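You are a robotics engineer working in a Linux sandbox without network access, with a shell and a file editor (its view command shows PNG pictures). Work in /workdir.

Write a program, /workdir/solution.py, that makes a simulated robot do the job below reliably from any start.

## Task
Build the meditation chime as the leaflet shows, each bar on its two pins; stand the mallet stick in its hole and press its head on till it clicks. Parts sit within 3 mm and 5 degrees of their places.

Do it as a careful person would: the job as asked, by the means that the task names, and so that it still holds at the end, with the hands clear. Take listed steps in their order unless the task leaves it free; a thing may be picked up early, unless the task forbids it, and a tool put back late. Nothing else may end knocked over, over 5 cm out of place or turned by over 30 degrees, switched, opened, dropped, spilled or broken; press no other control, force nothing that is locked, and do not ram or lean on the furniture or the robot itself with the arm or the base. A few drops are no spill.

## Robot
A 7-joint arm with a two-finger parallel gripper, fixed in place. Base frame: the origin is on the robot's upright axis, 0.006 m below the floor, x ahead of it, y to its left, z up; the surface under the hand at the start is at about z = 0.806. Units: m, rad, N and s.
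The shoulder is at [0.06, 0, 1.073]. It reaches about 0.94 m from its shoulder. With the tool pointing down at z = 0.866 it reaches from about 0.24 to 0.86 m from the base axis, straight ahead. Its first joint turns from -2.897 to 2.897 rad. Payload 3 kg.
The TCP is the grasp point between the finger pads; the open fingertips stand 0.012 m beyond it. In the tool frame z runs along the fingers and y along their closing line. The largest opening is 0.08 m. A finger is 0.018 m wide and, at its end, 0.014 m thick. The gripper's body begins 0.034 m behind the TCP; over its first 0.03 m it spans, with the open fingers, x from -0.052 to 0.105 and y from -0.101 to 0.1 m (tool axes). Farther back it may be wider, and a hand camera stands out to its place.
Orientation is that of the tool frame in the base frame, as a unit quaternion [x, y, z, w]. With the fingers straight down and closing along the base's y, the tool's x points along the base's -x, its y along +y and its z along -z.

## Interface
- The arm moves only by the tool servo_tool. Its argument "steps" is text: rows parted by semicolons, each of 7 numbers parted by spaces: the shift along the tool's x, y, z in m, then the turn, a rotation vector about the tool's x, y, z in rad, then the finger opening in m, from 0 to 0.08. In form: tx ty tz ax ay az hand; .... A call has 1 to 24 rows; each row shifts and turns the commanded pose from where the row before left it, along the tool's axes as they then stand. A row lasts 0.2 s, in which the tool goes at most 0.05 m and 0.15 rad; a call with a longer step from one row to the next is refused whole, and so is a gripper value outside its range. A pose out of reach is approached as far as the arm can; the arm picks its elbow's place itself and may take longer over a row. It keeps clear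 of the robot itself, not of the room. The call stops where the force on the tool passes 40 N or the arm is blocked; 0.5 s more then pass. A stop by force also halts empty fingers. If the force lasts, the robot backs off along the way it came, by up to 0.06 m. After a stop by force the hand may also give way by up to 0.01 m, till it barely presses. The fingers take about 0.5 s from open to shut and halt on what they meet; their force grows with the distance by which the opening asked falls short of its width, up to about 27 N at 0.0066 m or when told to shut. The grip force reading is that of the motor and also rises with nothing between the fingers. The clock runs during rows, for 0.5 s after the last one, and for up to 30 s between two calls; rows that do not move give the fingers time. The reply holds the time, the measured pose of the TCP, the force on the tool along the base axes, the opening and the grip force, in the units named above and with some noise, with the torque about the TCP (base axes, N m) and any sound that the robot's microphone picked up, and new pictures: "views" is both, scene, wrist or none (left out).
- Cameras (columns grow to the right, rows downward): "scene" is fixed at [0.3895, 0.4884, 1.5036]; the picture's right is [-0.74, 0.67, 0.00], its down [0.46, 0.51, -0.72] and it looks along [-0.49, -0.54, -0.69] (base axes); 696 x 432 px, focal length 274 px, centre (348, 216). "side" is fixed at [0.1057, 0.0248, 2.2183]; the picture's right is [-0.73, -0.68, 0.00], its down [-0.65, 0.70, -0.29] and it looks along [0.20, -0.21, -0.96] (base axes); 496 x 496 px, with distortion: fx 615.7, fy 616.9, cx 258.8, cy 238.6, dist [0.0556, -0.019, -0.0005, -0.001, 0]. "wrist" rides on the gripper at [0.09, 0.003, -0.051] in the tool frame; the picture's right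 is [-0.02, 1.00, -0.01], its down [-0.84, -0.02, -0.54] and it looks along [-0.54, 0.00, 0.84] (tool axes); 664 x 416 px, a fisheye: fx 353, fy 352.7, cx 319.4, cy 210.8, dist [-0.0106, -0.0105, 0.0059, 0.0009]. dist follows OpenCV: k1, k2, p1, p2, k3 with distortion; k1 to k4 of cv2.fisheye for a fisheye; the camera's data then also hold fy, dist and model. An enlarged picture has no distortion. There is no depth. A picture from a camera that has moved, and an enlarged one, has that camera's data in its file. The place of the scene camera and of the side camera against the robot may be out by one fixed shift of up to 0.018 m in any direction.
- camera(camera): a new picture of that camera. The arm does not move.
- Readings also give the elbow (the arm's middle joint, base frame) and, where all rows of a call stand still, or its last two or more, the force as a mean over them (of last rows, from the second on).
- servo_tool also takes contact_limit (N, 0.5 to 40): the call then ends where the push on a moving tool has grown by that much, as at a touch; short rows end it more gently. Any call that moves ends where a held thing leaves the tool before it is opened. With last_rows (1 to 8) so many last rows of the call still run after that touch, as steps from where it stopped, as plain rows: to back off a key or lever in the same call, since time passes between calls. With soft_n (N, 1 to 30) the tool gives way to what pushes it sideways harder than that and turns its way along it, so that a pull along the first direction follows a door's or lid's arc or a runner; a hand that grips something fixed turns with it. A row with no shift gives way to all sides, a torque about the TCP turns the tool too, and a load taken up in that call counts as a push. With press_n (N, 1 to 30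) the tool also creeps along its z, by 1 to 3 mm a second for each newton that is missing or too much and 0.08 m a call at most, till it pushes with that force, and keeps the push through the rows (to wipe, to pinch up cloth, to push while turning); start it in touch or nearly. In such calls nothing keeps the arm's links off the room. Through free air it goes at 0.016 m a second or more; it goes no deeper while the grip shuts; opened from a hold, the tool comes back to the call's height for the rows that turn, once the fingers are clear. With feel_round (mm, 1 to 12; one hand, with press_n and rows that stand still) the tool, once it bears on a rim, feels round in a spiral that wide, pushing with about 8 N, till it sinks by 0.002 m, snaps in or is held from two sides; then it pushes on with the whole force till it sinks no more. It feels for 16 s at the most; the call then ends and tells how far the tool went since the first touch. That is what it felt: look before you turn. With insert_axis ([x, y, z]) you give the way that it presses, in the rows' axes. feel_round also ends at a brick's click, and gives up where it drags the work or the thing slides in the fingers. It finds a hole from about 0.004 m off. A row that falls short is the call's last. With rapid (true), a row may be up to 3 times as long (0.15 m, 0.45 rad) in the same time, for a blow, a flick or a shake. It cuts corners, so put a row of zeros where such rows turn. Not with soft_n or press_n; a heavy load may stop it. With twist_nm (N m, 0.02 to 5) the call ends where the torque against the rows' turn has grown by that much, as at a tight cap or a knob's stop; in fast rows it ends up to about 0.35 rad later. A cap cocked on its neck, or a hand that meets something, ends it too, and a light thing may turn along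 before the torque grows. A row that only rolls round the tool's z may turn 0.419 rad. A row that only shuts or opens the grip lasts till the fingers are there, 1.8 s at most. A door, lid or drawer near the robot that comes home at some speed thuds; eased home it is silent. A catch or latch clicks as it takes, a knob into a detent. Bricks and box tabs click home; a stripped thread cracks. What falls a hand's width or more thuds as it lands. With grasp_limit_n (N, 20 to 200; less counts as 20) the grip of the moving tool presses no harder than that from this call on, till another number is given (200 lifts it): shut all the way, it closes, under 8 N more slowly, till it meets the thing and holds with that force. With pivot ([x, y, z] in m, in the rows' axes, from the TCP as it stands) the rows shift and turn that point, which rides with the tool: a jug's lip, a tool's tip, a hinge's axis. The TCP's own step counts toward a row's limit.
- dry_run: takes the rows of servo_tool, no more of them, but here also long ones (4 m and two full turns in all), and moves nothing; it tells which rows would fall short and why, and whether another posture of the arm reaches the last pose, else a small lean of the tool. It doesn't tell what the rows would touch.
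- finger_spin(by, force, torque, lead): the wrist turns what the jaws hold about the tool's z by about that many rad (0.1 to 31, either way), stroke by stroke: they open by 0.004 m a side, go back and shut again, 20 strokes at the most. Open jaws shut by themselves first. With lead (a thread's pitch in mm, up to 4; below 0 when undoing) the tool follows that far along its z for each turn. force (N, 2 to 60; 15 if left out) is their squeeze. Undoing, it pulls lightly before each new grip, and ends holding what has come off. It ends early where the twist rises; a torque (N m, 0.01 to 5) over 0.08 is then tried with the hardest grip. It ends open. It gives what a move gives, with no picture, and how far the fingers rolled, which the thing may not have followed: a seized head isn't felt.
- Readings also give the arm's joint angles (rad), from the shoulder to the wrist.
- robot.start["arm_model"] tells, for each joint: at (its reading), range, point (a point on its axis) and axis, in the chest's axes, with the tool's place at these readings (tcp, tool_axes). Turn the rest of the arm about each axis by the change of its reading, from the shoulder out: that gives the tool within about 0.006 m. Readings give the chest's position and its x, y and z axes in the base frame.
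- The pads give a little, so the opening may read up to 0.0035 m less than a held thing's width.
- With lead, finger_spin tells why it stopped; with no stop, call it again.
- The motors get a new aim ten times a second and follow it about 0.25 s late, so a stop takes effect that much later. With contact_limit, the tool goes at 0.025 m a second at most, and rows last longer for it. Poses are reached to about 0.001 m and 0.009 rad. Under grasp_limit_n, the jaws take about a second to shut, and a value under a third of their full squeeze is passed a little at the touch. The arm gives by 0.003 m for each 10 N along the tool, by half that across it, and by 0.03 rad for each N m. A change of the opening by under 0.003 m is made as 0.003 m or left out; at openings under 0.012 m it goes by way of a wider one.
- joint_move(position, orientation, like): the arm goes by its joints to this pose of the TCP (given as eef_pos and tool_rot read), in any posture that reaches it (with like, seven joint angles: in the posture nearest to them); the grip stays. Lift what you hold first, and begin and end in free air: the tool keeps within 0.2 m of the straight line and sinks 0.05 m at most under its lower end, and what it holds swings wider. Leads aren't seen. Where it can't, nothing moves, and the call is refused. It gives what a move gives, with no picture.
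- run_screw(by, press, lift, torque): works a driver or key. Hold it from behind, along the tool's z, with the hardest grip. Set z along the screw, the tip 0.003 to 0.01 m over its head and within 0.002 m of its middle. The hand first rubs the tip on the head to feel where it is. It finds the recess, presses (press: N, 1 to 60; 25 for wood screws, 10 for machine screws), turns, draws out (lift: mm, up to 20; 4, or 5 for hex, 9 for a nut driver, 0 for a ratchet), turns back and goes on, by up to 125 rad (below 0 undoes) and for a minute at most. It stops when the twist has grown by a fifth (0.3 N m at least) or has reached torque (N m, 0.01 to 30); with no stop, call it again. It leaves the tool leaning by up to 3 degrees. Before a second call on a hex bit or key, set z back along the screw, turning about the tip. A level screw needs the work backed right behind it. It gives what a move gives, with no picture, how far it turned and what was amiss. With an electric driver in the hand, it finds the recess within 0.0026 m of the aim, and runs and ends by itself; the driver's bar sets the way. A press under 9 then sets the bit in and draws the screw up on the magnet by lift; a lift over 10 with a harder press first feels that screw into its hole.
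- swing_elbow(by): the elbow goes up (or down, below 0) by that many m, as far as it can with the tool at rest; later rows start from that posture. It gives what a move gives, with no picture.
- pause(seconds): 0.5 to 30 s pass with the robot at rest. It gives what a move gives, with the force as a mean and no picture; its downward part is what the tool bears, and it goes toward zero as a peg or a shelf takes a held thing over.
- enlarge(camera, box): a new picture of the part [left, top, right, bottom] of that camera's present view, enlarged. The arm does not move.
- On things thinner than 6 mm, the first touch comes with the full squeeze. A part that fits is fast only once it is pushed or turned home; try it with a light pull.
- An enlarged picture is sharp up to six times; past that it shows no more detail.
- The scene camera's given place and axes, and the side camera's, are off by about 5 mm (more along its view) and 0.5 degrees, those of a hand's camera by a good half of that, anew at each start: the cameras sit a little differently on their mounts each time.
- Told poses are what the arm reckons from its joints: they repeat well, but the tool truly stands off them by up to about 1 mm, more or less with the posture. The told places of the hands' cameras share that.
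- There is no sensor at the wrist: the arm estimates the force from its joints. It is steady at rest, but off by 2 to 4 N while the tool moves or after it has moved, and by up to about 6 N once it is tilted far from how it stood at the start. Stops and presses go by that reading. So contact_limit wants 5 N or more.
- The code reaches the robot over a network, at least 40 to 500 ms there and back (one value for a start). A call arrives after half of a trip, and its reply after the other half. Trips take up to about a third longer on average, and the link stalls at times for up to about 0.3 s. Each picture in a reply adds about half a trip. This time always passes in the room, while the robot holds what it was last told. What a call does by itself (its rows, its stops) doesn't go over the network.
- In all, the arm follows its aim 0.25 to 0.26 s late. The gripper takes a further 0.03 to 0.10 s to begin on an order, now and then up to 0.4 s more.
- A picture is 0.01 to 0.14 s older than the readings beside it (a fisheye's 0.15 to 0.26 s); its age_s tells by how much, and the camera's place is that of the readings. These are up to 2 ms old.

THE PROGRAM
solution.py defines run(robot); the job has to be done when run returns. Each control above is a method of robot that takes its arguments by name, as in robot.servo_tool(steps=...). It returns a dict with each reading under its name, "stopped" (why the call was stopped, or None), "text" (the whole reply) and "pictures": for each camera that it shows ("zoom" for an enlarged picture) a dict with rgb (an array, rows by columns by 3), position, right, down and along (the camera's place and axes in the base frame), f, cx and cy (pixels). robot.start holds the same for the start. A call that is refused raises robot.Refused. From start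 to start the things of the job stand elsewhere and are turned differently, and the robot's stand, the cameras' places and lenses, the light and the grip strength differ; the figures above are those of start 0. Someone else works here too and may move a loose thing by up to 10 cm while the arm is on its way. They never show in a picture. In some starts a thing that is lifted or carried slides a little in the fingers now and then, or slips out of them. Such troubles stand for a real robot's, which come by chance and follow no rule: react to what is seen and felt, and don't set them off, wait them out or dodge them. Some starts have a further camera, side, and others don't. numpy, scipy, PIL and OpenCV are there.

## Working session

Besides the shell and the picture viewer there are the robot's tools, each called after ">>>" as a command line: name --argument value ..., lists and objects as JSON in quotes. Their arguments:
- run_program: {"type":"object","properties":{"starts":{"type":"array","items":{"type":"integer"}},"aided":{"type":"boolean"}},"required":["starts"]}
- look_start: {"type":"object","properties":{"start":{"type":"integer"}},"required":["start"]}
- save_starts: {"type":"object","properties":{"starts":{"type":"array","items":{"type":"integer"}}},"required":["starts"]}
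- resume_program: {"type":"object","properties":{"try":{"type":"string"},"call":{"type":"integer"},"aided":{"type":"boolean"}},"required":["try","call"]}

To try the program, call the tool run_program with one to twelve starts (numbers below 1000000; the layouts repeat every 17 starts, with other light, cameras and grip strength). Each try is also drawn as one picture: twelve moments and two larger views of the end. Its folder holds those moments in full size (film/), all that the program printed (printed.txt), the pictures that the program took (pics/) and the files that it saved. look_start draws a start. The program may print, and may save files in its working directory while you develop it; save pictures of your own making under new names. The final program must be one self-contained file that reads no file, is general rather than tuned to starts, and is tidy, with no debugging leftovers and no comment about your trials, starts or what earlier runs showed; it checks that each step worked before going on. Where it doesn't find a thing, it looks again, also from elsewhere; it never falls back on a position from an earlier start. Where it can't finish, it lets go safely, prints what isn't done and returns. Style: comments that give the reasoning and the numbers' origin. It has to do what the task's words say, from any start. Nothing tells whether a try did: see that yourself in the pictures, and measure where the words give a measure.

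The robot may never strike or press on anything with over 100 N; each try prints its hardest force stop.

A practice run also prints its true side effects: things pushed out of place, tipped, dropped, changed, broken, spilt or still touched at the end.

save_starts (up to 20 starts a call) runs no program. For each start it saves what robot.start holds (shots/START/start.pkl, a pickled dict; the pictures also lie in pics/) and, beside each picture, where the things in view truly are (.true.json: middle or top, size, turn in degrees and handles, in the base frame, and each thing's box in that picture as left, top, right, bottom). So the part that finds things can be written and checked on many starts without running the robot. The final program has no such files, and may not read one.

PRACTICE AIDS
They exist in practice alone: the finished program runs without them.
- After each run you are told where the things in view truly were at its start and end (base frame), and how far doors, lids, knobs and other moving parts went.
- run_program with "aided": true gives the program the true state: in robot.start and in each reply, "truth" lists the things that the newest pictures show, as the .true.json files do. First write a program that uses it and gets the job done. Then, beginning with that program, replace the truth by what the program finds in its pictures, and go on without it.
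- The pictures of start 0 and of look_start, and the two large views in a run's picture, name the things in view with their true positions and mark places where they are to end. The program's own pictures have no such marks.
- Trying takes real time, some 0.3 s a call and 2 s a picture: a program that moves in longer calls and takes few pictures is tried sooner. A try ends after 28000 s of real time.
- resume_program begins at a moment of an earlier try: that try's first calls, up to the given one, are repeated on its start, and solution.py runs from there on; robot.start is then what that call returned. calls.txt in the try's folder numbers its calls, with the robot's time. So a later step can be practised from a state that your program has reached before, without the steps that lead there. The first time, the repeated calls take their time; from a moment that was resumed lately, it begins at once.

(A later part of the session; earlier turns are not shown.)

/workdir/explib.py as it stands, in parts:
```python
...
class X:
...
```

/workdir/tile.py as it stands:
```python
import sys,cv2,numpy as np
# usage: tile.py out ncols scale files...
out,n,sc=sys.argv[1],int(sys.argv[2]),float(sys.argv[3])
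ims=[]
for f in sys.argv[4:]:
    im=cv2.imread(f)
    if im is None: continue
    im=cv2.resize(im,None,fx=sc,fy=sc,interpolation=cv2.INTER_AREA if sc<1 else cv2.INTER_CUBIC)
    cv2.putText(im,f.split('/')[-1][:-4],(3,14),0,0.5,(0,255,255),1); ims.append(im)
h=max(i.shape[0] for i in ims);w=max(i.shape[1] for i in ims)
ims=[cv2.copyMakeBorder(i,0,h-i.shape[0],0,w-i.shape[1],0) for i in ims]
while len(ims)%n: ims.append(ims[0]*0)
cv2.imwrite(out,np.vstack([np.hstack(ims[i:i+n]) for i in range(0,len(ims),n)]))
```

View /workdir/v/a.png

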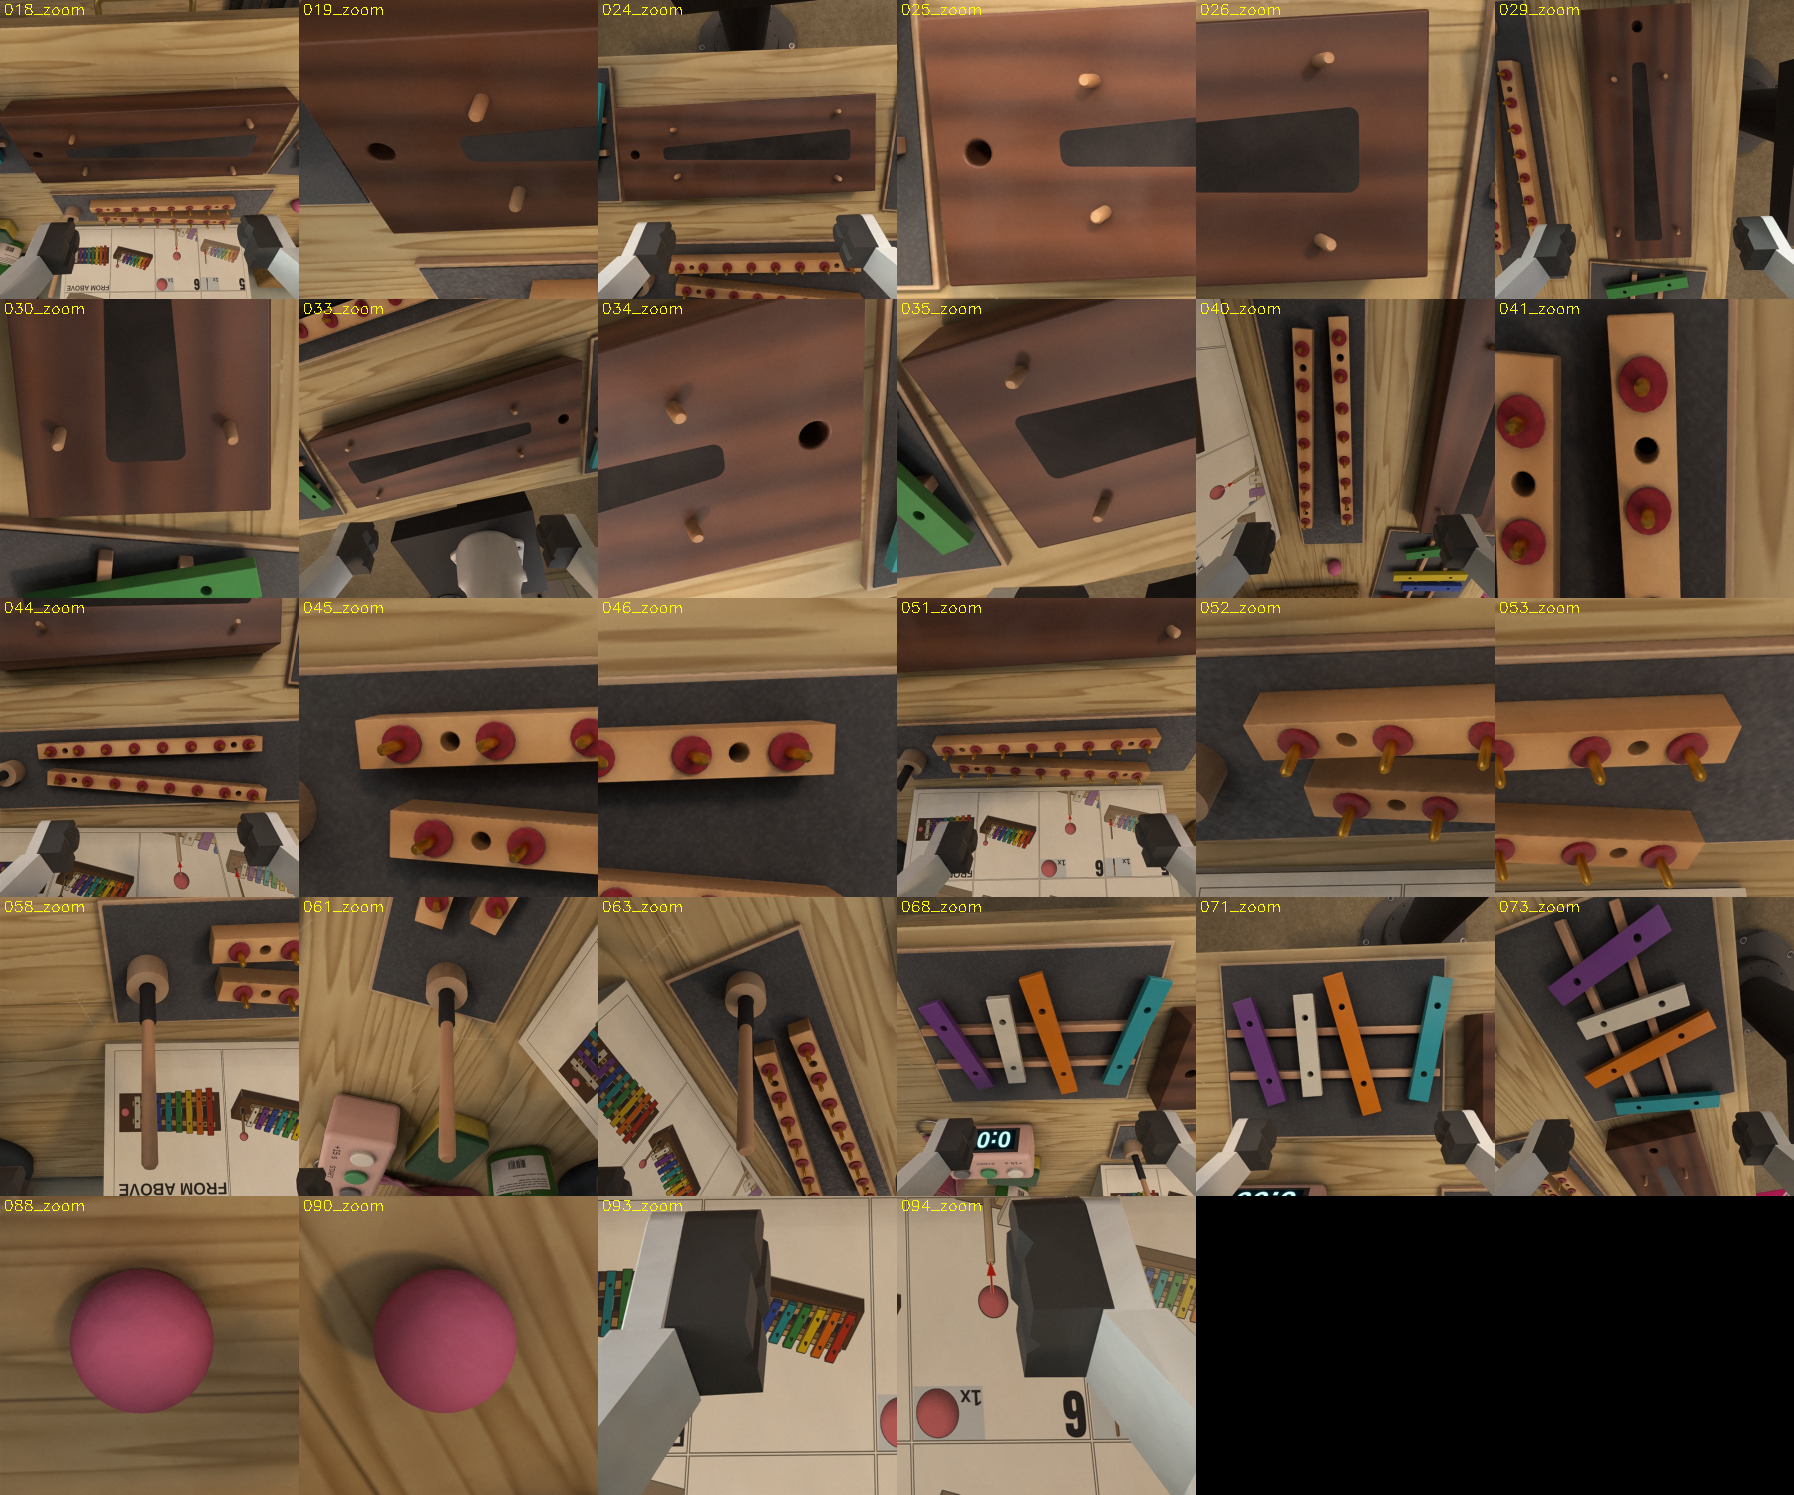

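```bash
mkdir -p /workdir/src && cd /workdir && cat > src/10_geometry.py <<'EOF'
import cv2
import numpy as np
from scipy.spatial import ConvexHull
from scipy.spatial.transform import Rotation

MM = 0.001
UP = np.array([0.0, 0.0, 1.0])


# ---------------------------------------------------------------------------
# Poses (4 x 4 matrices)
# ---------------------------------------------------------------------------

def unit(v):
    return v / np.maximum(np.linalg.norm(v, axis=-1, keepdims=True), 1e-12)


def wrap(angle):
    return (angle + np.pi) % (2 * np.pi) - np.pi


def pose(shift=(0, 0, 0), turn=(0, 0, 0)):
    """A pose from its origin and a rotation vector or matrix."""
    result = np.eye(4)
    turn = np.asarray(turn, float)
    result[:3, :3] = turn if turn.ndim == 2 else cv2.Rodrigues(turn)[0]
    result[:3, 3] = shift
    return result


def inverse(frame):
    return pose(-frame[:3, 3] @ frame[:3, :3], frame[:3, :3].T)


def carry(frame, points):
    """Points given in a frame, expressed in that frame's parent."""
    return np.asarray(points) @ frame[:3, :3].T + frame[:3, 3]


def difference(start, end):
    """Shift and rotation vector from one pose to another, in the first one's axes."""
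    step = inverse(start) @ end
    return np.r_[step[:3, 3], Rotation.from_matrix(step[:3, :3]).as_rotvec()]


def heading(v):
    return np.arctan2(v[1], v[0])


def raised(frame, height):
    return pose(UP * height) @ frame


EOF
cat > src/20_view.py <<'EOF'
# ---------------------------------------------------------------------------
# Pictures of the hand camera
# ---------------------------------------------------------------------------

class View:
    """One picture with its lens and its pose, corrected by the measured mount error."""

    def __init__(self, picture, mount_error):
        self.rgb = np.asarray(picture["rgb"])
        # Differences of logarithms are contrasts, alike in light and shade;
        # the offset keeps the grain in dark areas from counting as edges.
        self.log = np.log(self.rgb.astype(np.float32) + 25)
        self.f = np.array([picture["f"], picture.get("fy", picture["f"])])
        self.centre = np.array([picture["cx"], picture["cy"]]) - PIXEL_SHIFT
        self.size = np.array(self.rgb.shape[1::-1])
        self.fisheye = picture["dist"] if picture.get("model") == "fisheye" else None
        axes = np.column_stack([picture["right"], picture["down"], picture["along"]])
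        self.told = pose(picture["position"], Rotation.from_matrix(axes).as_matrix())
        self.pose = self.told @ mount_error
        self.fingers = []

    @property
    def eye(self):
        return self.pose[:3, 3]

    def project(self, points):
        local = (points - self.eye) @ self.pose[:3, :3]
        if self.fisheye is None:
            return local[..., :2] / np.maximum(local[..., 2:], MM) * self.f + self.centre
        off_axis = np.linalg.norm(local[..., :2], axis=-1, keepdims=True) + 1e-12
        angle = np.arctan2(off_axis, local[..., 2:])
        bent = angle * np.polyval([*self.fisheye[::-1], 1], np.minimum(angle, 1.3) ** 2)
        return local[..., :2] / off_axis * bent * self.f + self.centre

    def inside(self, pixels, margin=3):
        return np.all((pixels >= margin) & (pixels < self.size - margin), axis=-1)


def lookup(image, pixels):
    return cv2.remap(image, pixels.astype(np.float32), None, cv2.INTER_LINEAR,
                     borderMode=cv2.BORDER_REPLICATE)


EOF
cat > geo_lib.py <<'EOF'
import json,glob,sys
PIXEL_SHIFT=0.5
exec(open('src/10_geometry.py').read()); exec(open('src/20_view.py').read())
def load(f,me=np.eye(4)):
    d=json.load(open(f[:-4]+'.json')); d['rgb']=cv2.imread(f)[...,::-1].copy()
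    v=View(d,me); v.name=f; return v
def ring(x,y,z,r,n=24):
    a=np.arange(n)*2*np.pi/n
    return np.column_stack([x+r*np.cos(a),y+r*np.sin(a),np.full(n,z)])
def rect(x,y,z,x0=0): return np.array([[x0-x,-y,z],[x0+x,-y,z],[x0+x,y,z],[x0-x,y,z]])
def S(*a): return ('solid',np.vstack(a))
def F(a): return ('flat',np.array(a,float))
def outline(shapes,eye,step):
    I=[];J=[];T=[];K=[];o=0
    V=np.vstack([s[1] for s in shapes])
    for k,(kind,p) in enumerate(shapes):
        if kind=='solid':
            w=unit(p.mean(0)-eye); a=unit(np.cross(w,[0.3,0.9,0.1])); b=np.cross(w,a); q=p-eye
            idx=cv2.convexHull((np.column_stack([q@a,q@b])/(q@w)[:,None]).astype('f4'),returnPoints=False).ravel()
        else: idx=np.arange(len(p))
        nx=np.roll(idx,-1); L=np.linalg.norm(np.cross(p[nx]-p[idx],unit(p[idx]-eye)),axis=1); c=np.r_[0,np.cumsum(L)]
        n=int(np.clip(c[-1]/step,12,300)); at=(np.arange(n)+.5)*c[-1]/n; e=np.searchsorted(c,at)-1
        I+=list(o+idx[e]);J+=list(o+nx[e]);T+=list((at-c[e])/L[e]);K+=[k]*n;o+=len(p)
    I,J,T,K=map(np.array,(I,J,T,K)); P=V[I]+(V[J]-V[I])*T[:,None]; vis=np.ones(len(P),bool)
    for k,(kind,p) in enumerate(shapes):
        if kind!='solid': continue
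        E=ConvexHull(p).equations; a=P@E[:,:3].T+E[:,3]+0.00005; b=(eye-P)@E[:,:3].T; t=-a/np.where(b==0,1e-12,b)
        lo=np.where(b<0,t,0).max(1); hi=np.where(b>=0,t,1).min(1); vis&=~(np.maximum(lo,0)<hi)
    return I[vis],J[vis],T[vis],K[vis]
def search(view,P,Tn,sig):
    ray=P-view.eye; m=unit(np.cross(Tn,ray)); t=np.cross(unit(ray),m)
    uv=view.project(P); dm=(view.project(P+m*1e-4)-uv)/1e-4; dt=(view.project(P+t*1e-4)-uv)/1e-4
    px=1/np.linalg.norm(dm,axis=1); sg=np.maximum(sig,px*1.2); step=np.maximum(px*0.7,sg/3)
    k=np.arange(-12,13)
    prof=sum(lookup(view.log,uv[:,None]+(dm*step[:,None])[:,None]*k[:,None]+(dt*step[:,None]*e)[:,None]) for e in (-2,-1,0,1,2))/5
    g=np.linalg.norm(prof[:,2:]-prof[:,:-2],axis=2); a,b,c=g[:,:-2],g[:,1:-1],g[:,2:]
    pk=(b>a)&(b>=c); d=(k[2:-2]+np.clip(0.5*(a-c)/np.minimum(a-2*b+c,-1e-9),-1,1))*step[:,None]
    w=pk*(b**2/(b**2+0.2**2))*np.exp(-0.5*(d/sg[:,None])**2)
    j=w.argmax(1); r=np.arange(len(j)); W=w[r,j]**2/(w.sum(1)+0.05)
    return m,d[r,j],W*view.inside(uv,6),px
EOF
cat > geo_fit.py <<'EOF'
exec(open('geo_lib.py').read())
import pickle
PIXEL_SHIFT=float(sys.argv[1]) if len(sys.argv)>1 else 0.5
G=dict(bL=168.5,bW=63.4,bH=37,dx1=-122.,dx2=88.,dy1=41.5,dy2=29.5,dr=3.05,dh=13,dc=2,dt=2,hx=143,hr=6.5,wx1=-138,wx2=104,wy1=20,wy2=8,
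 rL=139,rW=9.2,rH=16.3,rp=34.8,rh=104.5,rhr=3.6,fr=7.1,fh=2,pr=2,ph=34.7,pc=2.5,pt=1,
 aW=10.2,aH=8.1,ar=2.9,sr=4.1,sL=153,sc=2,st=3,gr=5.6,gh=46,kr=14.3,kh=20,ho=14.3)
for i in range(8): G[f'aL{i}']=(157-7.1*i)/2; G[f'ah{i}']=(157-7.1*i)*0.276
def base(g):
    o=[S(rect(g['bL'],g['bW'],0),rect(g['bL'],g['bW'],-g['bH'])),F(ring(g['hx'],0,0,g['hr'])),F([[g['wx1'],-g['wy1'],0],[g['wx2'],-g['wy2'],0],[g['wx2'],g['wy2'],0],[g['wx1'],g['wy1'],0]])]
    for k in '12':
        for s in (1,-1):
            x,y=g['dx'+k],s*g['dy'+k]; o.append(S(ring(x,y,0,g['dr']),ring(x,y,g['dh']-g['dc'],g['dr']),ring(x,y,g['dh'],g['dt'])))
    return o
def bridge(g):
    H=g['rH'];o=[S(rect(g['rL'],g['rW'],0),rect(g['rL'],g['rW'],H))]+[F(ring(s*g['rh'],0,H,g['rhr'])) for s in (1,-1)]
    for x in (np.arange(8)-3.5)*g['rp']:
        o+=[S(ring(x,0,H,g['fr']),ring(x,0,H+g['fh'],g['fr'])),S(ring(x,0,H+g['fh'],g['pr']),ring(x,0,g['ph']-g['pc'],g['pr']),ring(x,0,g['ph'],g['pt']))]
    return o
def bar(i): return lambda g:[S(rect(g[f'aL{i}'],g['aW'],0),rect(g[f'aL{i}'],g['aW'],-g['aH']))]+[F(ring(s*g[f'ah{i}'],0,0,g['ar'])) for s in (1,-1)]
def stick(g): return [S(ring(0,0,g['gh'],g['sr']),ring(0,0,g['sL']-g['sc'],g['sr']),ring(0,0,g['sL'],g['st'])),S(ring(0,0,g['kh'],g['gr']),ring(0,0,g['gh'],g['gr'])),S(ring(0,0,0,g['kr']),ring(0,0,g['kh'],g['kr']))]
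def head(g): return [S(*[ring(0,0,g['ho']*np.sin(a),g['ho']*np.cos(a),48) for a in np.linspace(-0.8,1.55,24)])]
D='runs/005_start4/pics/%03d_zoom.png'
def Pz(x,y,z,a): return pose([x,y,z],[0,0,np.radians(a)])
bv=[11,13,18,19,20,24,25,26,29,30,33,34,35]; rv=[40,41,42,44,45,46,51,52,53,18,24,29,63]
parts=[[base,Pz(.421,-.02,.8325,-92),bv],[bridge,Pz(.593,-.009,.8036,87),rv],[bridge,Pz(.644,-.004,.8036,-100),rv[:9]],[stick,Pz(.611,-.194,.8036,0),[58,61,63]],[head,Pz(.638,.271,.806,0),[88,90]]]
for i,(x,y,a) in enumerate([(.475,.407,71),(.375,-.311,101),(.453,.297,-94),(.437,.215,-83),(.376,-.232,-104),(.445,.337,84),(.374,-.409,102),(.371,-.358,90)]):
    parts.append([bar(i),Pz(x,y,.8215,a+90),[68,71,73] if y<0 else [78,80,83]])
V={n:load(D%n) for p in parts for n in p[2]}
groups=[];gid={}
for n,v in V.items():
    for k,e in enumerate(groups):
        if np.linalg.norm(e-v.eye)<0.002: gid[n]=k;break
    else: gid[n]=len(groups); groups.append(v.eye.copy())
names=list(G); G0=dict(G); ng=len(names); oM=ng; oV=oM+6; oP=oV+6*len(groups); N=oP+6*len(parts)
M=np.zeros(6); C=np.zeros((len(groups),6))
def verts(f,g): return np.vstack([s[1] for s in f(g)])*MM
for it,sig in enumerate([4,4,4,3,3,3,2,2,2,1.5,1.5,1,1,1,.6,.6,.4,.4,.3,.3,.3]):
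    H=np.zeros((N,N));b=np.zeros(N);res=[];ov={}
    for n,v in V.items(): e=M+C[gid[n]]; v.pose=v.told@pose(e[:3],e[3:])
    for pi,(f,T,vs) in enumerate(parts):
        sh=[(k,p*MM) for k,p in f(G)]; X=verts(f,G); dX=[verts(f,{**G,k:G[k]+1e-3})-X for k in names]
        for n in vs:
            v=V[n]; eye=carry(inverse(T),v.eye); I,J,t,K=outline(sh,eye,max(0.0008,4*0.25/v.f[0])); t=t[:,None]
            Pl=X[I]*(1-t)+X[J]*t; P=carry(T,Pl); m,d,w,px=search(v,P,(X[J]-X[I])@T[:3,:3].T,sig*MM)
            A=np.zeros((len(P),N)); ml=m@T[:3,:3]
            for k in range(ng):
                if dX[k].any(): A[:,k]=((dX[k][I]*(1-t)+dX[k][J]*t)*ml).sum(1)/1e-3
            A[:,oP+6*pi:oP+6*pi+6]=np.hstack([ml,np.cross(Pl,ml)])
            mc=m@v.pose[:3,:3]; Jc=-np.hstack([mc,np.cross(carry(inverse(v.pose),P),mc)])
            A[:,oM:oM+6]=Jc; A[:,oV+6*gid[n]:oV+6*gid[n]+6]=Jc
            W=w/(px**2+(sig*MM)**2); H+=A.T@(A*W[:,None]); b+=A.T@(W*d); res.append(np.sqrt((w*d*d).sum()/w.sum()))
            ov.setdefault(n,[]).append((v.project(P),w))
    pr=np.r_[np.full(ng,1/3.**2),np.full(3,1/.004**2),np.full(3,1/.006**2),np.tile([1/.0003**2]*3+[1/.001**2]*3,len(groups)),np.tile([1/.005**2]*3+[1/.02**2]*3,len(parts))]
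    for k,nm in enumerate(names):
        if G0[nm]<21 and nm[0]!='w': pr[k]=1/(0.02 if sig>1 else 0.5)**2
    x0=np.r_[[G[k]-G0[k] for k in names],M,C.ravel(),np.zeros(6*len(parts))]
    dx=np.linalg.solve(H+np.diag(pr),b-pr*x0)
    for k,nm in enumerate(names): G[nm]+=dx[k]
    M+=dx[oM:oV]; C+=dx[oV:oP].reshape(-1,6)
    for pi,p in enumerate(parts): e=dx[oP+6*pi:][:6]; p[1]=p[1]@pose(e[:3],e[3:])
print('rms mm',np.mean(res)*1000)
np.set_printoptions(precision=2,suppress=True,linewidth=160)
print({k:round(float(v),2) for k,v in G.items()}); print('mount',M*1000); print('views',C.std(0)*1000)
for p in parts: print(p[1][:3,3]*1000,p[1][:2,2]*1000,np.degrees(heading(p[1][:3,0])).round(2))
for n,L in ov.items():
    im=cv2.resize(V[n].rgb[...,::-1],None,fx=1,fy=1)
    for uv,w in L:
        for q,ww in zip(uv,w):
            if abs(q).max()<2000: cv2.circle(im,(int(q[0]*16),int(q[1]*16)),12,(0,255,0) if ww>0.15 else (255,0,255),-1,cv2.LINE_AA,4)
    cv2.imwrite('v/g%03d.png'%n,im)
EOF
time python3 geo_fit.py; python3 tile.py v/a.png 3 0.7 v/g0{24,25,35,52,61,68}.png
```

```text
rms mm 0.10927047112604049
{'bL': 170.87, 'bW': 63.02, 'bH': 35.06, 'dx1': -120.57, 'dx2': 88.46, 'dy1': 42.4, 'dy2': 30.54, 'dr': 3.09, 'dh': 12.65, 'dc': 1.89, 'dt': 1.91, 'hx': 145.36, 'hr': 6.08, 'wx1': -139.04, 'wx2': 106.9, 'wy1': 20.47, 'wy2': 8.23, 'rL': 138.73, 'rW': 9.25, 'rH': 17.9, 'rp': 34.78, 'rh': 104.27, 'rhr': 3.55, 'fr': 6.96, 'fh': 2.02, 'pr': 1.95, 'ph': 34.51, 'pc': 1.71, 'pt': 0.88, 'aW': 10.26, 'aH': 7.86, 'ar': 3.11, 'sr': 4.13, 'sL': 153.11, 'sc': 1.95, 'st': 2.92, 'gr': 5.67, 'gh': 49.43, 'kr': 15.49, 'kh': 19.96, 'ho': 14.37, 'aL0': 78.56, 'ah0': 43.47, 'aL1': 75.01, 'ah1': 41.51, 'aL2': 71.46, 'ah2': 39.51, 'aL3': 67.81, 'ah3': 37.54, 'aL4': 64.1, 'ah4': 35.49, 'aL5': 60.66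, 'ah5': 33.6, 'aL6': 57.07, 'ah6': 31.56, 'aL7': 53.54, 'ah7': 29.59}
mount [ 1.23 -1.37 -1.3  -4.29  2.5   1.59]
views [0.12 0.16 0.18 0.5  0.3  0.49]
[421.14 -22.09 833.18] [ 1.37 -2.49] -91.88
[593.28  -8.43 805.01] [ 0.45 -1.95] 86.98
[643.73  -3.57 805.18] [-1.35 -1.98] -99.66
[ 611.24 -193.12  803.89] [-0.94 -2.03] -1.27
[638.01 271.31 806.18] [-6.56 -0.22] -0.01
[474.88 407.25 821.44] [-1.94 -4.18] 160.76
[ 374.89 -310.88  821.3 ] [-2.34  1.7 ] -168.87
[452.64 296.79 821.36] [-0.75 -2.39] -3.79
[436.39 215.17 821.03] [ -2.54 -17.05] 7.07
[ 376.13 -231.19  821.47] [-3.77 -0.67] -14.27
[445.22 337.09 821.35] [-1.4 -5.2] 174.18
[ 374.18 -409.04  821.13] [-1.64 -5.98] -167.81
[ 371.48 -357.73  821.22] [-0.69 -6.31] 179.63
real	0m18.355s
user	0m34.056s
sys	0m0.342s
```

View /workdir/v/a.png

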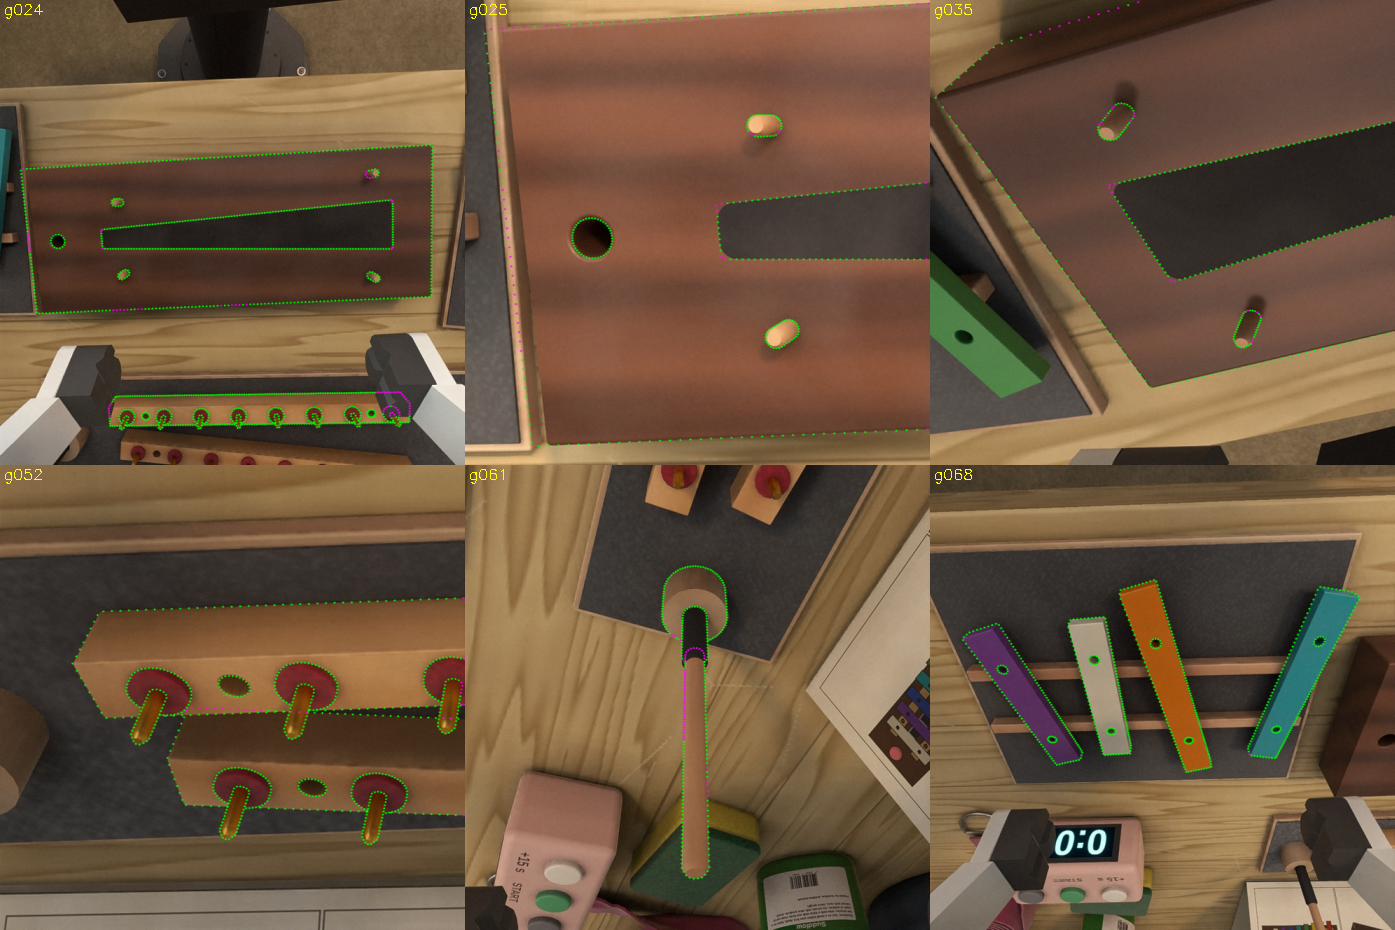

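```bash
cd /workdir && python3 - <<'EOF'
s=open('geo_fit.py').read()
s=s.replace("for i in range(8): G[f'aL","G.update(bL=168.7,bW=63.1,bH=36.8,dx1=-118.5,dx2=90.5,dy1=42.4,dy2=30.5,dh=12.7,hx=147.4,hr=6.1,wx1=-137,wx2=109,wy1=20.47,wy2=8.2,rH=18.4,ph=35,gh=49.3,kr=15.4,ar=3.1,pc=1.9)\nfor i in range(8): G[f'aL")
s=s.replace("[4,4,4,3,3,3,2,2,2,1.5,1.5,1,1,1,.6,.6,.4,.4,.3,.3,.3]","[1.5,1.5,1.5,1.5,1,1,1,.6,.6,.4,.4,.3,.3,.3,.2,.2,.2,.15,.15,.15]").replace("M=np.zeros(6);","M=np.array([ 1.23, -1.37, -1.3,  -4.29,  2.5,   1.59])/1000;")
s=s.replace("F(ring(g['hx'],0,0,g['hr']))","F(ring(g['hx'],0,0,g['hr'])),F(rect(g['bL'],g['bW'],0))").replace("rect(g['rL'],g['rW'],H))]+","rect(g['rL'],g['rW'],H)),F(rect(g['rL'],g['rW'],H))]+")
open('geo_fit.py','w').write(s)
EOF
python3 geo_fit.py 0 | head -4 | cut -c1-100; python3 geo_fit.py 1 | head -1;  python3 geo_fit.py 0.5;  python3 tile.py v/a.png 2 1 v/g0{19,53}.png
```

```text
rms mm 0.10399545034926877
{'bL': 168.54, 'bW': 63.06, 'bH': 35.02, 'dx1': -118.09, 'dx2': 90.9, 'dy1': 42.41, 'dy2': 30.53, 'd
mount [ 1.21 -1.32 -1.35 -4.76  3.15  1.58]
views [0.16 0.25 0.19 0.86 0.49 0.53]
rms mm 0.1260131682788704
rms mm 0.10530346228486868
{'bL': 168.64, 'bW': 63.1, 'bH': 34.78, 'dx1': -118.19, 'dx2': 90.95, 'dy1': 42.44, 'dy2': 30.56, 'dr': 3.08, 'dh': 12.71, 'dc': 1.8, 'dt': 1.98, 'hx': 147.92, 'hr': 6.07, 'wx1': -136.8, 'wx2': 109.49, 'wy1': 20.49, 'wy2': 8.24, 'rL': 138.86, 'rW': 9.25, 'rH': 17.92, 'rp': 34.81, 'rh': 104.35, 'rhr': 3.55, 'fr': 6.97, 'fh': 2.05, 'pr': 1.96, 'ph': 34.52, 'pc': 1.51, 'pt': 0.95, 'aW': 10.27, 'aH': 7.86, 'ar': 3.11, 'sr': 4.14, 'sL': 153.21, 'sc': 1.95, 'st': 2.92, 'gr': 5.66, 'gh': 53.81, 'kr': 15.51, 'kh': 19.91, 'ho': 14.38, 'aL0': 78.61, 'ah0': 43.5, 'aL1': 75.05, 'ah1': 41.53, 'aL2': 71.5, 'ah2':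 39.54, 'aL3': 67.85, 'ah3': 37.57, 'aL4': 64.14, 'ah4': 35.51, 'aL5': 60.7, 'ah5': 33.62, 'aL6': 57.1, 'ah6': 31.57, 'aL7': 53.56, 'ah7': 29.61}
mount [ 1.21 -1.37 -1.44 -4.34  2.57  1.82]
views [0.18 0.25 0.21 0.81 0.48 0.55]
[421.16 -19.57 833.02] [ 0.66 -2.23] -91.9
[593.35  -8.43 804.98] [-1.46 -1.96] 86.96
[643.84  -3.58 805.14] [-2.36 -1.86] -99.67
[ 611.28 -193.14  803.84] [-1.11 -2.15] -2.4
[638.   271.31 806.17] [-9.7   1.49] -0.14
[474.91 407.3  821.45] [-2.01 -4.25] 160.75
[ 374.89 -310.89  821.33] [-2.42  1.69] -168.88
[452.64 296.77 821.36] [-0.94 -2.23] -3.81
[436.37 215.1  821.02] [ -2.74 -17.55] 7.06
[ 376.14 -231.15  821.51] [-3.79 -0.23] -14.28
[445.22 337.1  821.36] [-1.52 -5.28] 174.17
[ 374.16 -409.1   821.13] [-1.55 -7.12] -167.82
[ 371.47 -357.76  821.24] [-0.77 -6.14] 179.62
```

View /workdir/v/a.png

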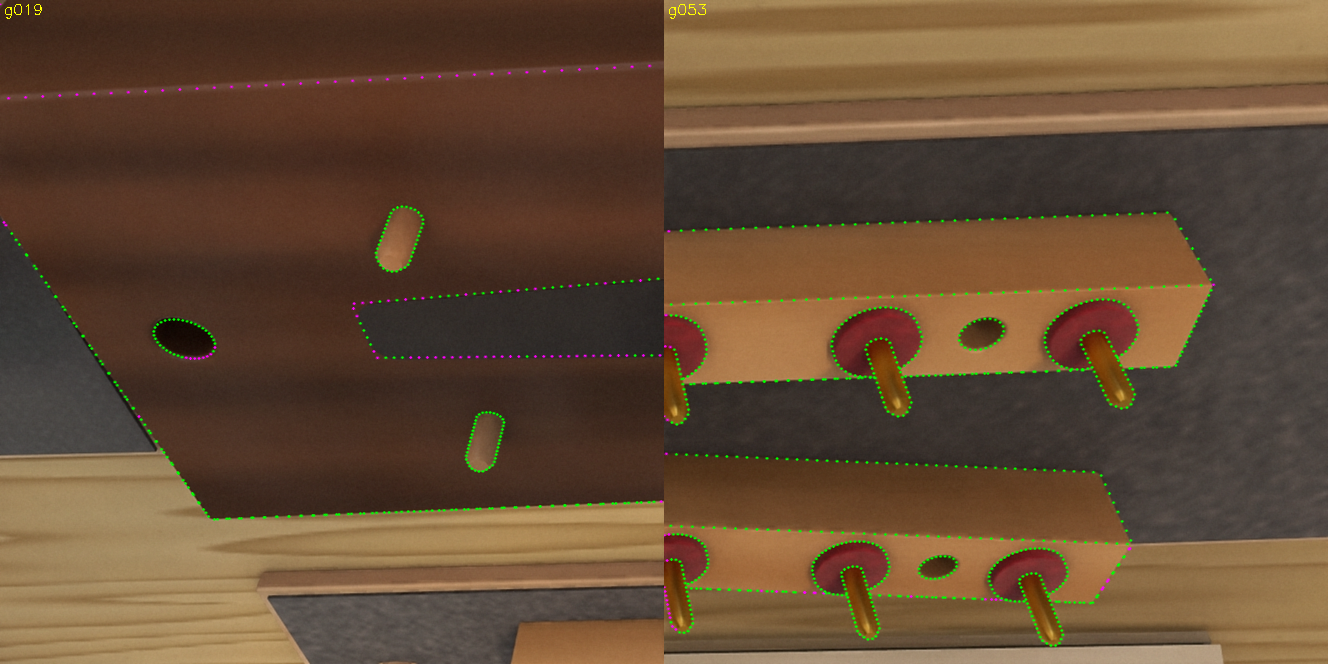

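```bash
cd /workdir
cat > src/40_arm.py <<'EOF'
# ---------------------------------------------------------------------------
# The arm
# ---------------------------------------------------------------------------

def tool_pose(position, yaw, pitch=0.0):
    """Fingers down, the camera looking toward yaw; a positive pitch steepens its view."""
    return pose(position, (0, 0, yaw)) @ pose(turn=(0, np.pi + pitch, 0))


class Arm:
    """Turns poses in the base frame into the relative rows of servo_tool."""

    def __init__(self, robot):
        self.robot = robot
        self.read(robot.start)
        self.aim = self.tool.copy()
        self.opening = WIDE
        model = robot.start["arm_model"]
        self.shoulder = np.add(robot.start["chest position"], model["point"][1])
        # With the fingers down, the last joint reads the arm's bearing less the tool's yaw.
        self.mid_twist = -np.mean(model["range"][6])

    def read(self, reply):
        self.reply = reply
        self.tool = pose(reply["eef_pos"], Rotation.from_quat(reply["tool_rot"]).as_matrix())
        self.gap = reply["finger_gap"]
        self.force = np.array(reply["force"])

    def bearing(self, point):
        return heading(point - self.shoulder)

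    def lean_and_twist(self, tool):
        """The tool's lean off straight down, and its yaw counted from the wrist's mid-range."""
        axis = np.cross(-UP, tool[:3, 2])
        lean = unit(axis) * np.arctan2(np.linalg.norm(axis), -tool[2, 2])
        yaw = heading(pose(turn=-lean)[:3, :3] @ -tool[:3, 0])
        return lean, wrap(yaw - self.bearing(tool[:3, 3]) - self.mid_twist)

    def between(self, start, end, step, turn):
        """Poses on the straight way, turning round the side that the last joint allows."""
        (lean0, twist0), (lean1, twist1) = self.lean_and_twist(start), self.lean_and_twist(end)
        here, there = start[:3, 3], end[:3, 3]
        yaw = self.bearing(here) + self.mid_twist + twist0
        swing = twist1 - twist0 + wrap(self.bearing(there) - self.bearing(here))
        angle = abs(swing) + np.linalg.norm(lean1 - lean0)
        count = int(max(np.linalg.norm(there - here) / step, angle / turn)) + 1
        return [pose(here + t * (there - here), lean0 + t * (lean1 - lean0))
                @ tool_pose((0, 0, 0), yaw + t * swing) for t in np.arange(1, count + 1) / count]

    def rows(self, path):
        steps = [difference(a, b) for a, b in zip([self.aim] + path, path)]
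        return ";".join(" ".join(f"{x:.6f}" for x in (*step, self.opening)) for step in steps)

    def path(self, targets, step, turn):
        path = [self.aim]
        for target in targets:
            path += self.between(path[-1], target, step, turn)
        return path[1:]

    def move(self, *targets, step=0.045, **options):
        """Go through the poses; False if the call was stopped on the way."""
        # One still row lets the arm, which follows 0.25 s late, rest before any picture.
        path = self.path(targets, step, 0.14) + [targets[-1]]
        for first in range(0, len(path), MAX_ROWS):
            chunk = path[first:first + MAX_ROWS]
            self.read(self.robot.servo_tool(steps=self.rows(chunk), **options))
            if self.reply["stopped"]:
                self.aim = self.tool.copy()
                return False
            self.aim = chunk[-1]
        # Beyond twice the stated 1 mm and 0.009 rad, it is the reckoned aim that is wrong.
        error = difference(self.aim, self.tool)
        if np.linalg.norm(error[:3]) > 2 * MM or np.linalg.norm(error[3:]) > 0.018:
            self.aim = self.tool.copy()
        return True

    def settle(self, target):
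        """Reach a pose to about half of the motors' step of 1 mm and 0.009 rad."""
        for _ in range(4):
            shift = target[:3, 3] - self.tool[:3, 3]
            turn = self.tool[:3, :3] @ difference(self.tool, target)[3:]
            shift, turn = shift * (abs(shift) > 0.55 * MM), turn * (abs(turn) > 0.0052)
            if not shift.any() and not turn.any():
                break
            self.move(pose(self.aim[:3, 3] + 0.8 * shift, 0.8 * turn) @ pose(turn=self.aim[:3, :3]))
        self.aim = target

    def grip(self, opening):
        self.opening = float(np.clip(opening, 0, WIDE))
        self.read(self.robot.servo_tool(steps=self.rows([self.aim] * 3)))

    def can_reach(self, *targets):
        path = self.path(targets, 0.3, 0.8)[:MAX_ROWS]
        return "would fall short" not in self.robot.dry_run(steps=self.rows(path))


EOF
mkdir -p dev; cat src/10_geometry.py - src/20_view.py src/40_arm.py > solution.py <<'EOF'
WIDE=0.08; MAX_ROWS=24; PIXEL_SHIFT=0.5
def run(robot):
    arm=Arm(robot); T=robot.start['truth']
    mount=inverse(arm.tool)@View(robot.start['pictures']['wrist'],np.eye(4)).told
    for b in (0.8,0,-0.8):
        arm.move(tool_pose([0.06+0.38*np.cos(b),0.38*np.sin(b),1.15],b,0.15)); r=robot.camera(camera='wrist'); T=T+r['truth']
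    print(list(r)); print(robot.dry_run(steps='0 0 0 0 0 0 0.08'))
    base=[t for t in T if t['name']=='chime base'][0]
    a=np.radians(base['yaw']); B=pose(np.array(base['centre'])+UP*0.012,(0,0,a))
    def look(Q,dist,yaw,pitch):
        t=tool_pose((0,0,0),yaw,pitch); c=t@mount; t[:3,3]=Q-c[:3,2]*dist-c[:3,3]; return t
    def wide(box=[124,0,540,416]):
        nonlocal T
        r=robot.enlarge(camera='wrist',box=box); T=T+r['truth']
    be=arm.bearing(B[:3,3])
    for yaw,p in ((0,0.45),(-1.6,0.0),(1.5,-0.1),(3.0,0.1)):
        t=look(B[:3,3],0.31,be+yaw,p); ok=arm.move(t); wide(); print(ok,arm.reply['joint angles'],arm.reply['stopped'],np.round(difference(t,arm.tool)*1000,1))
    for u,v in ((0.3,0.07),(0,0.2),(-0.3,0.17),(-0.3,0.03)):
        Q=carry(B,[u,v,-0.036]); t=look(Q,0.40,a+np.pi/2,0.2)
        for e in (0.03,-0.03):
            tt=t@pose((0,-e,0)); ok=arm.move(tt); wide();print(ok,arm.reply['joint angles'],arm.reply['stopped'],np.round(difference(tt,arm.tool)*1000,1))
            if u==0: wide([0,0,664,416]); robot.camera(camera='wrist')
    import json
    json.dump(list({(t['name'],tuple(t['centre'])):t for t in T}.values()),open('truth.json','w'))
EOF
```

```text
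(no output)
```

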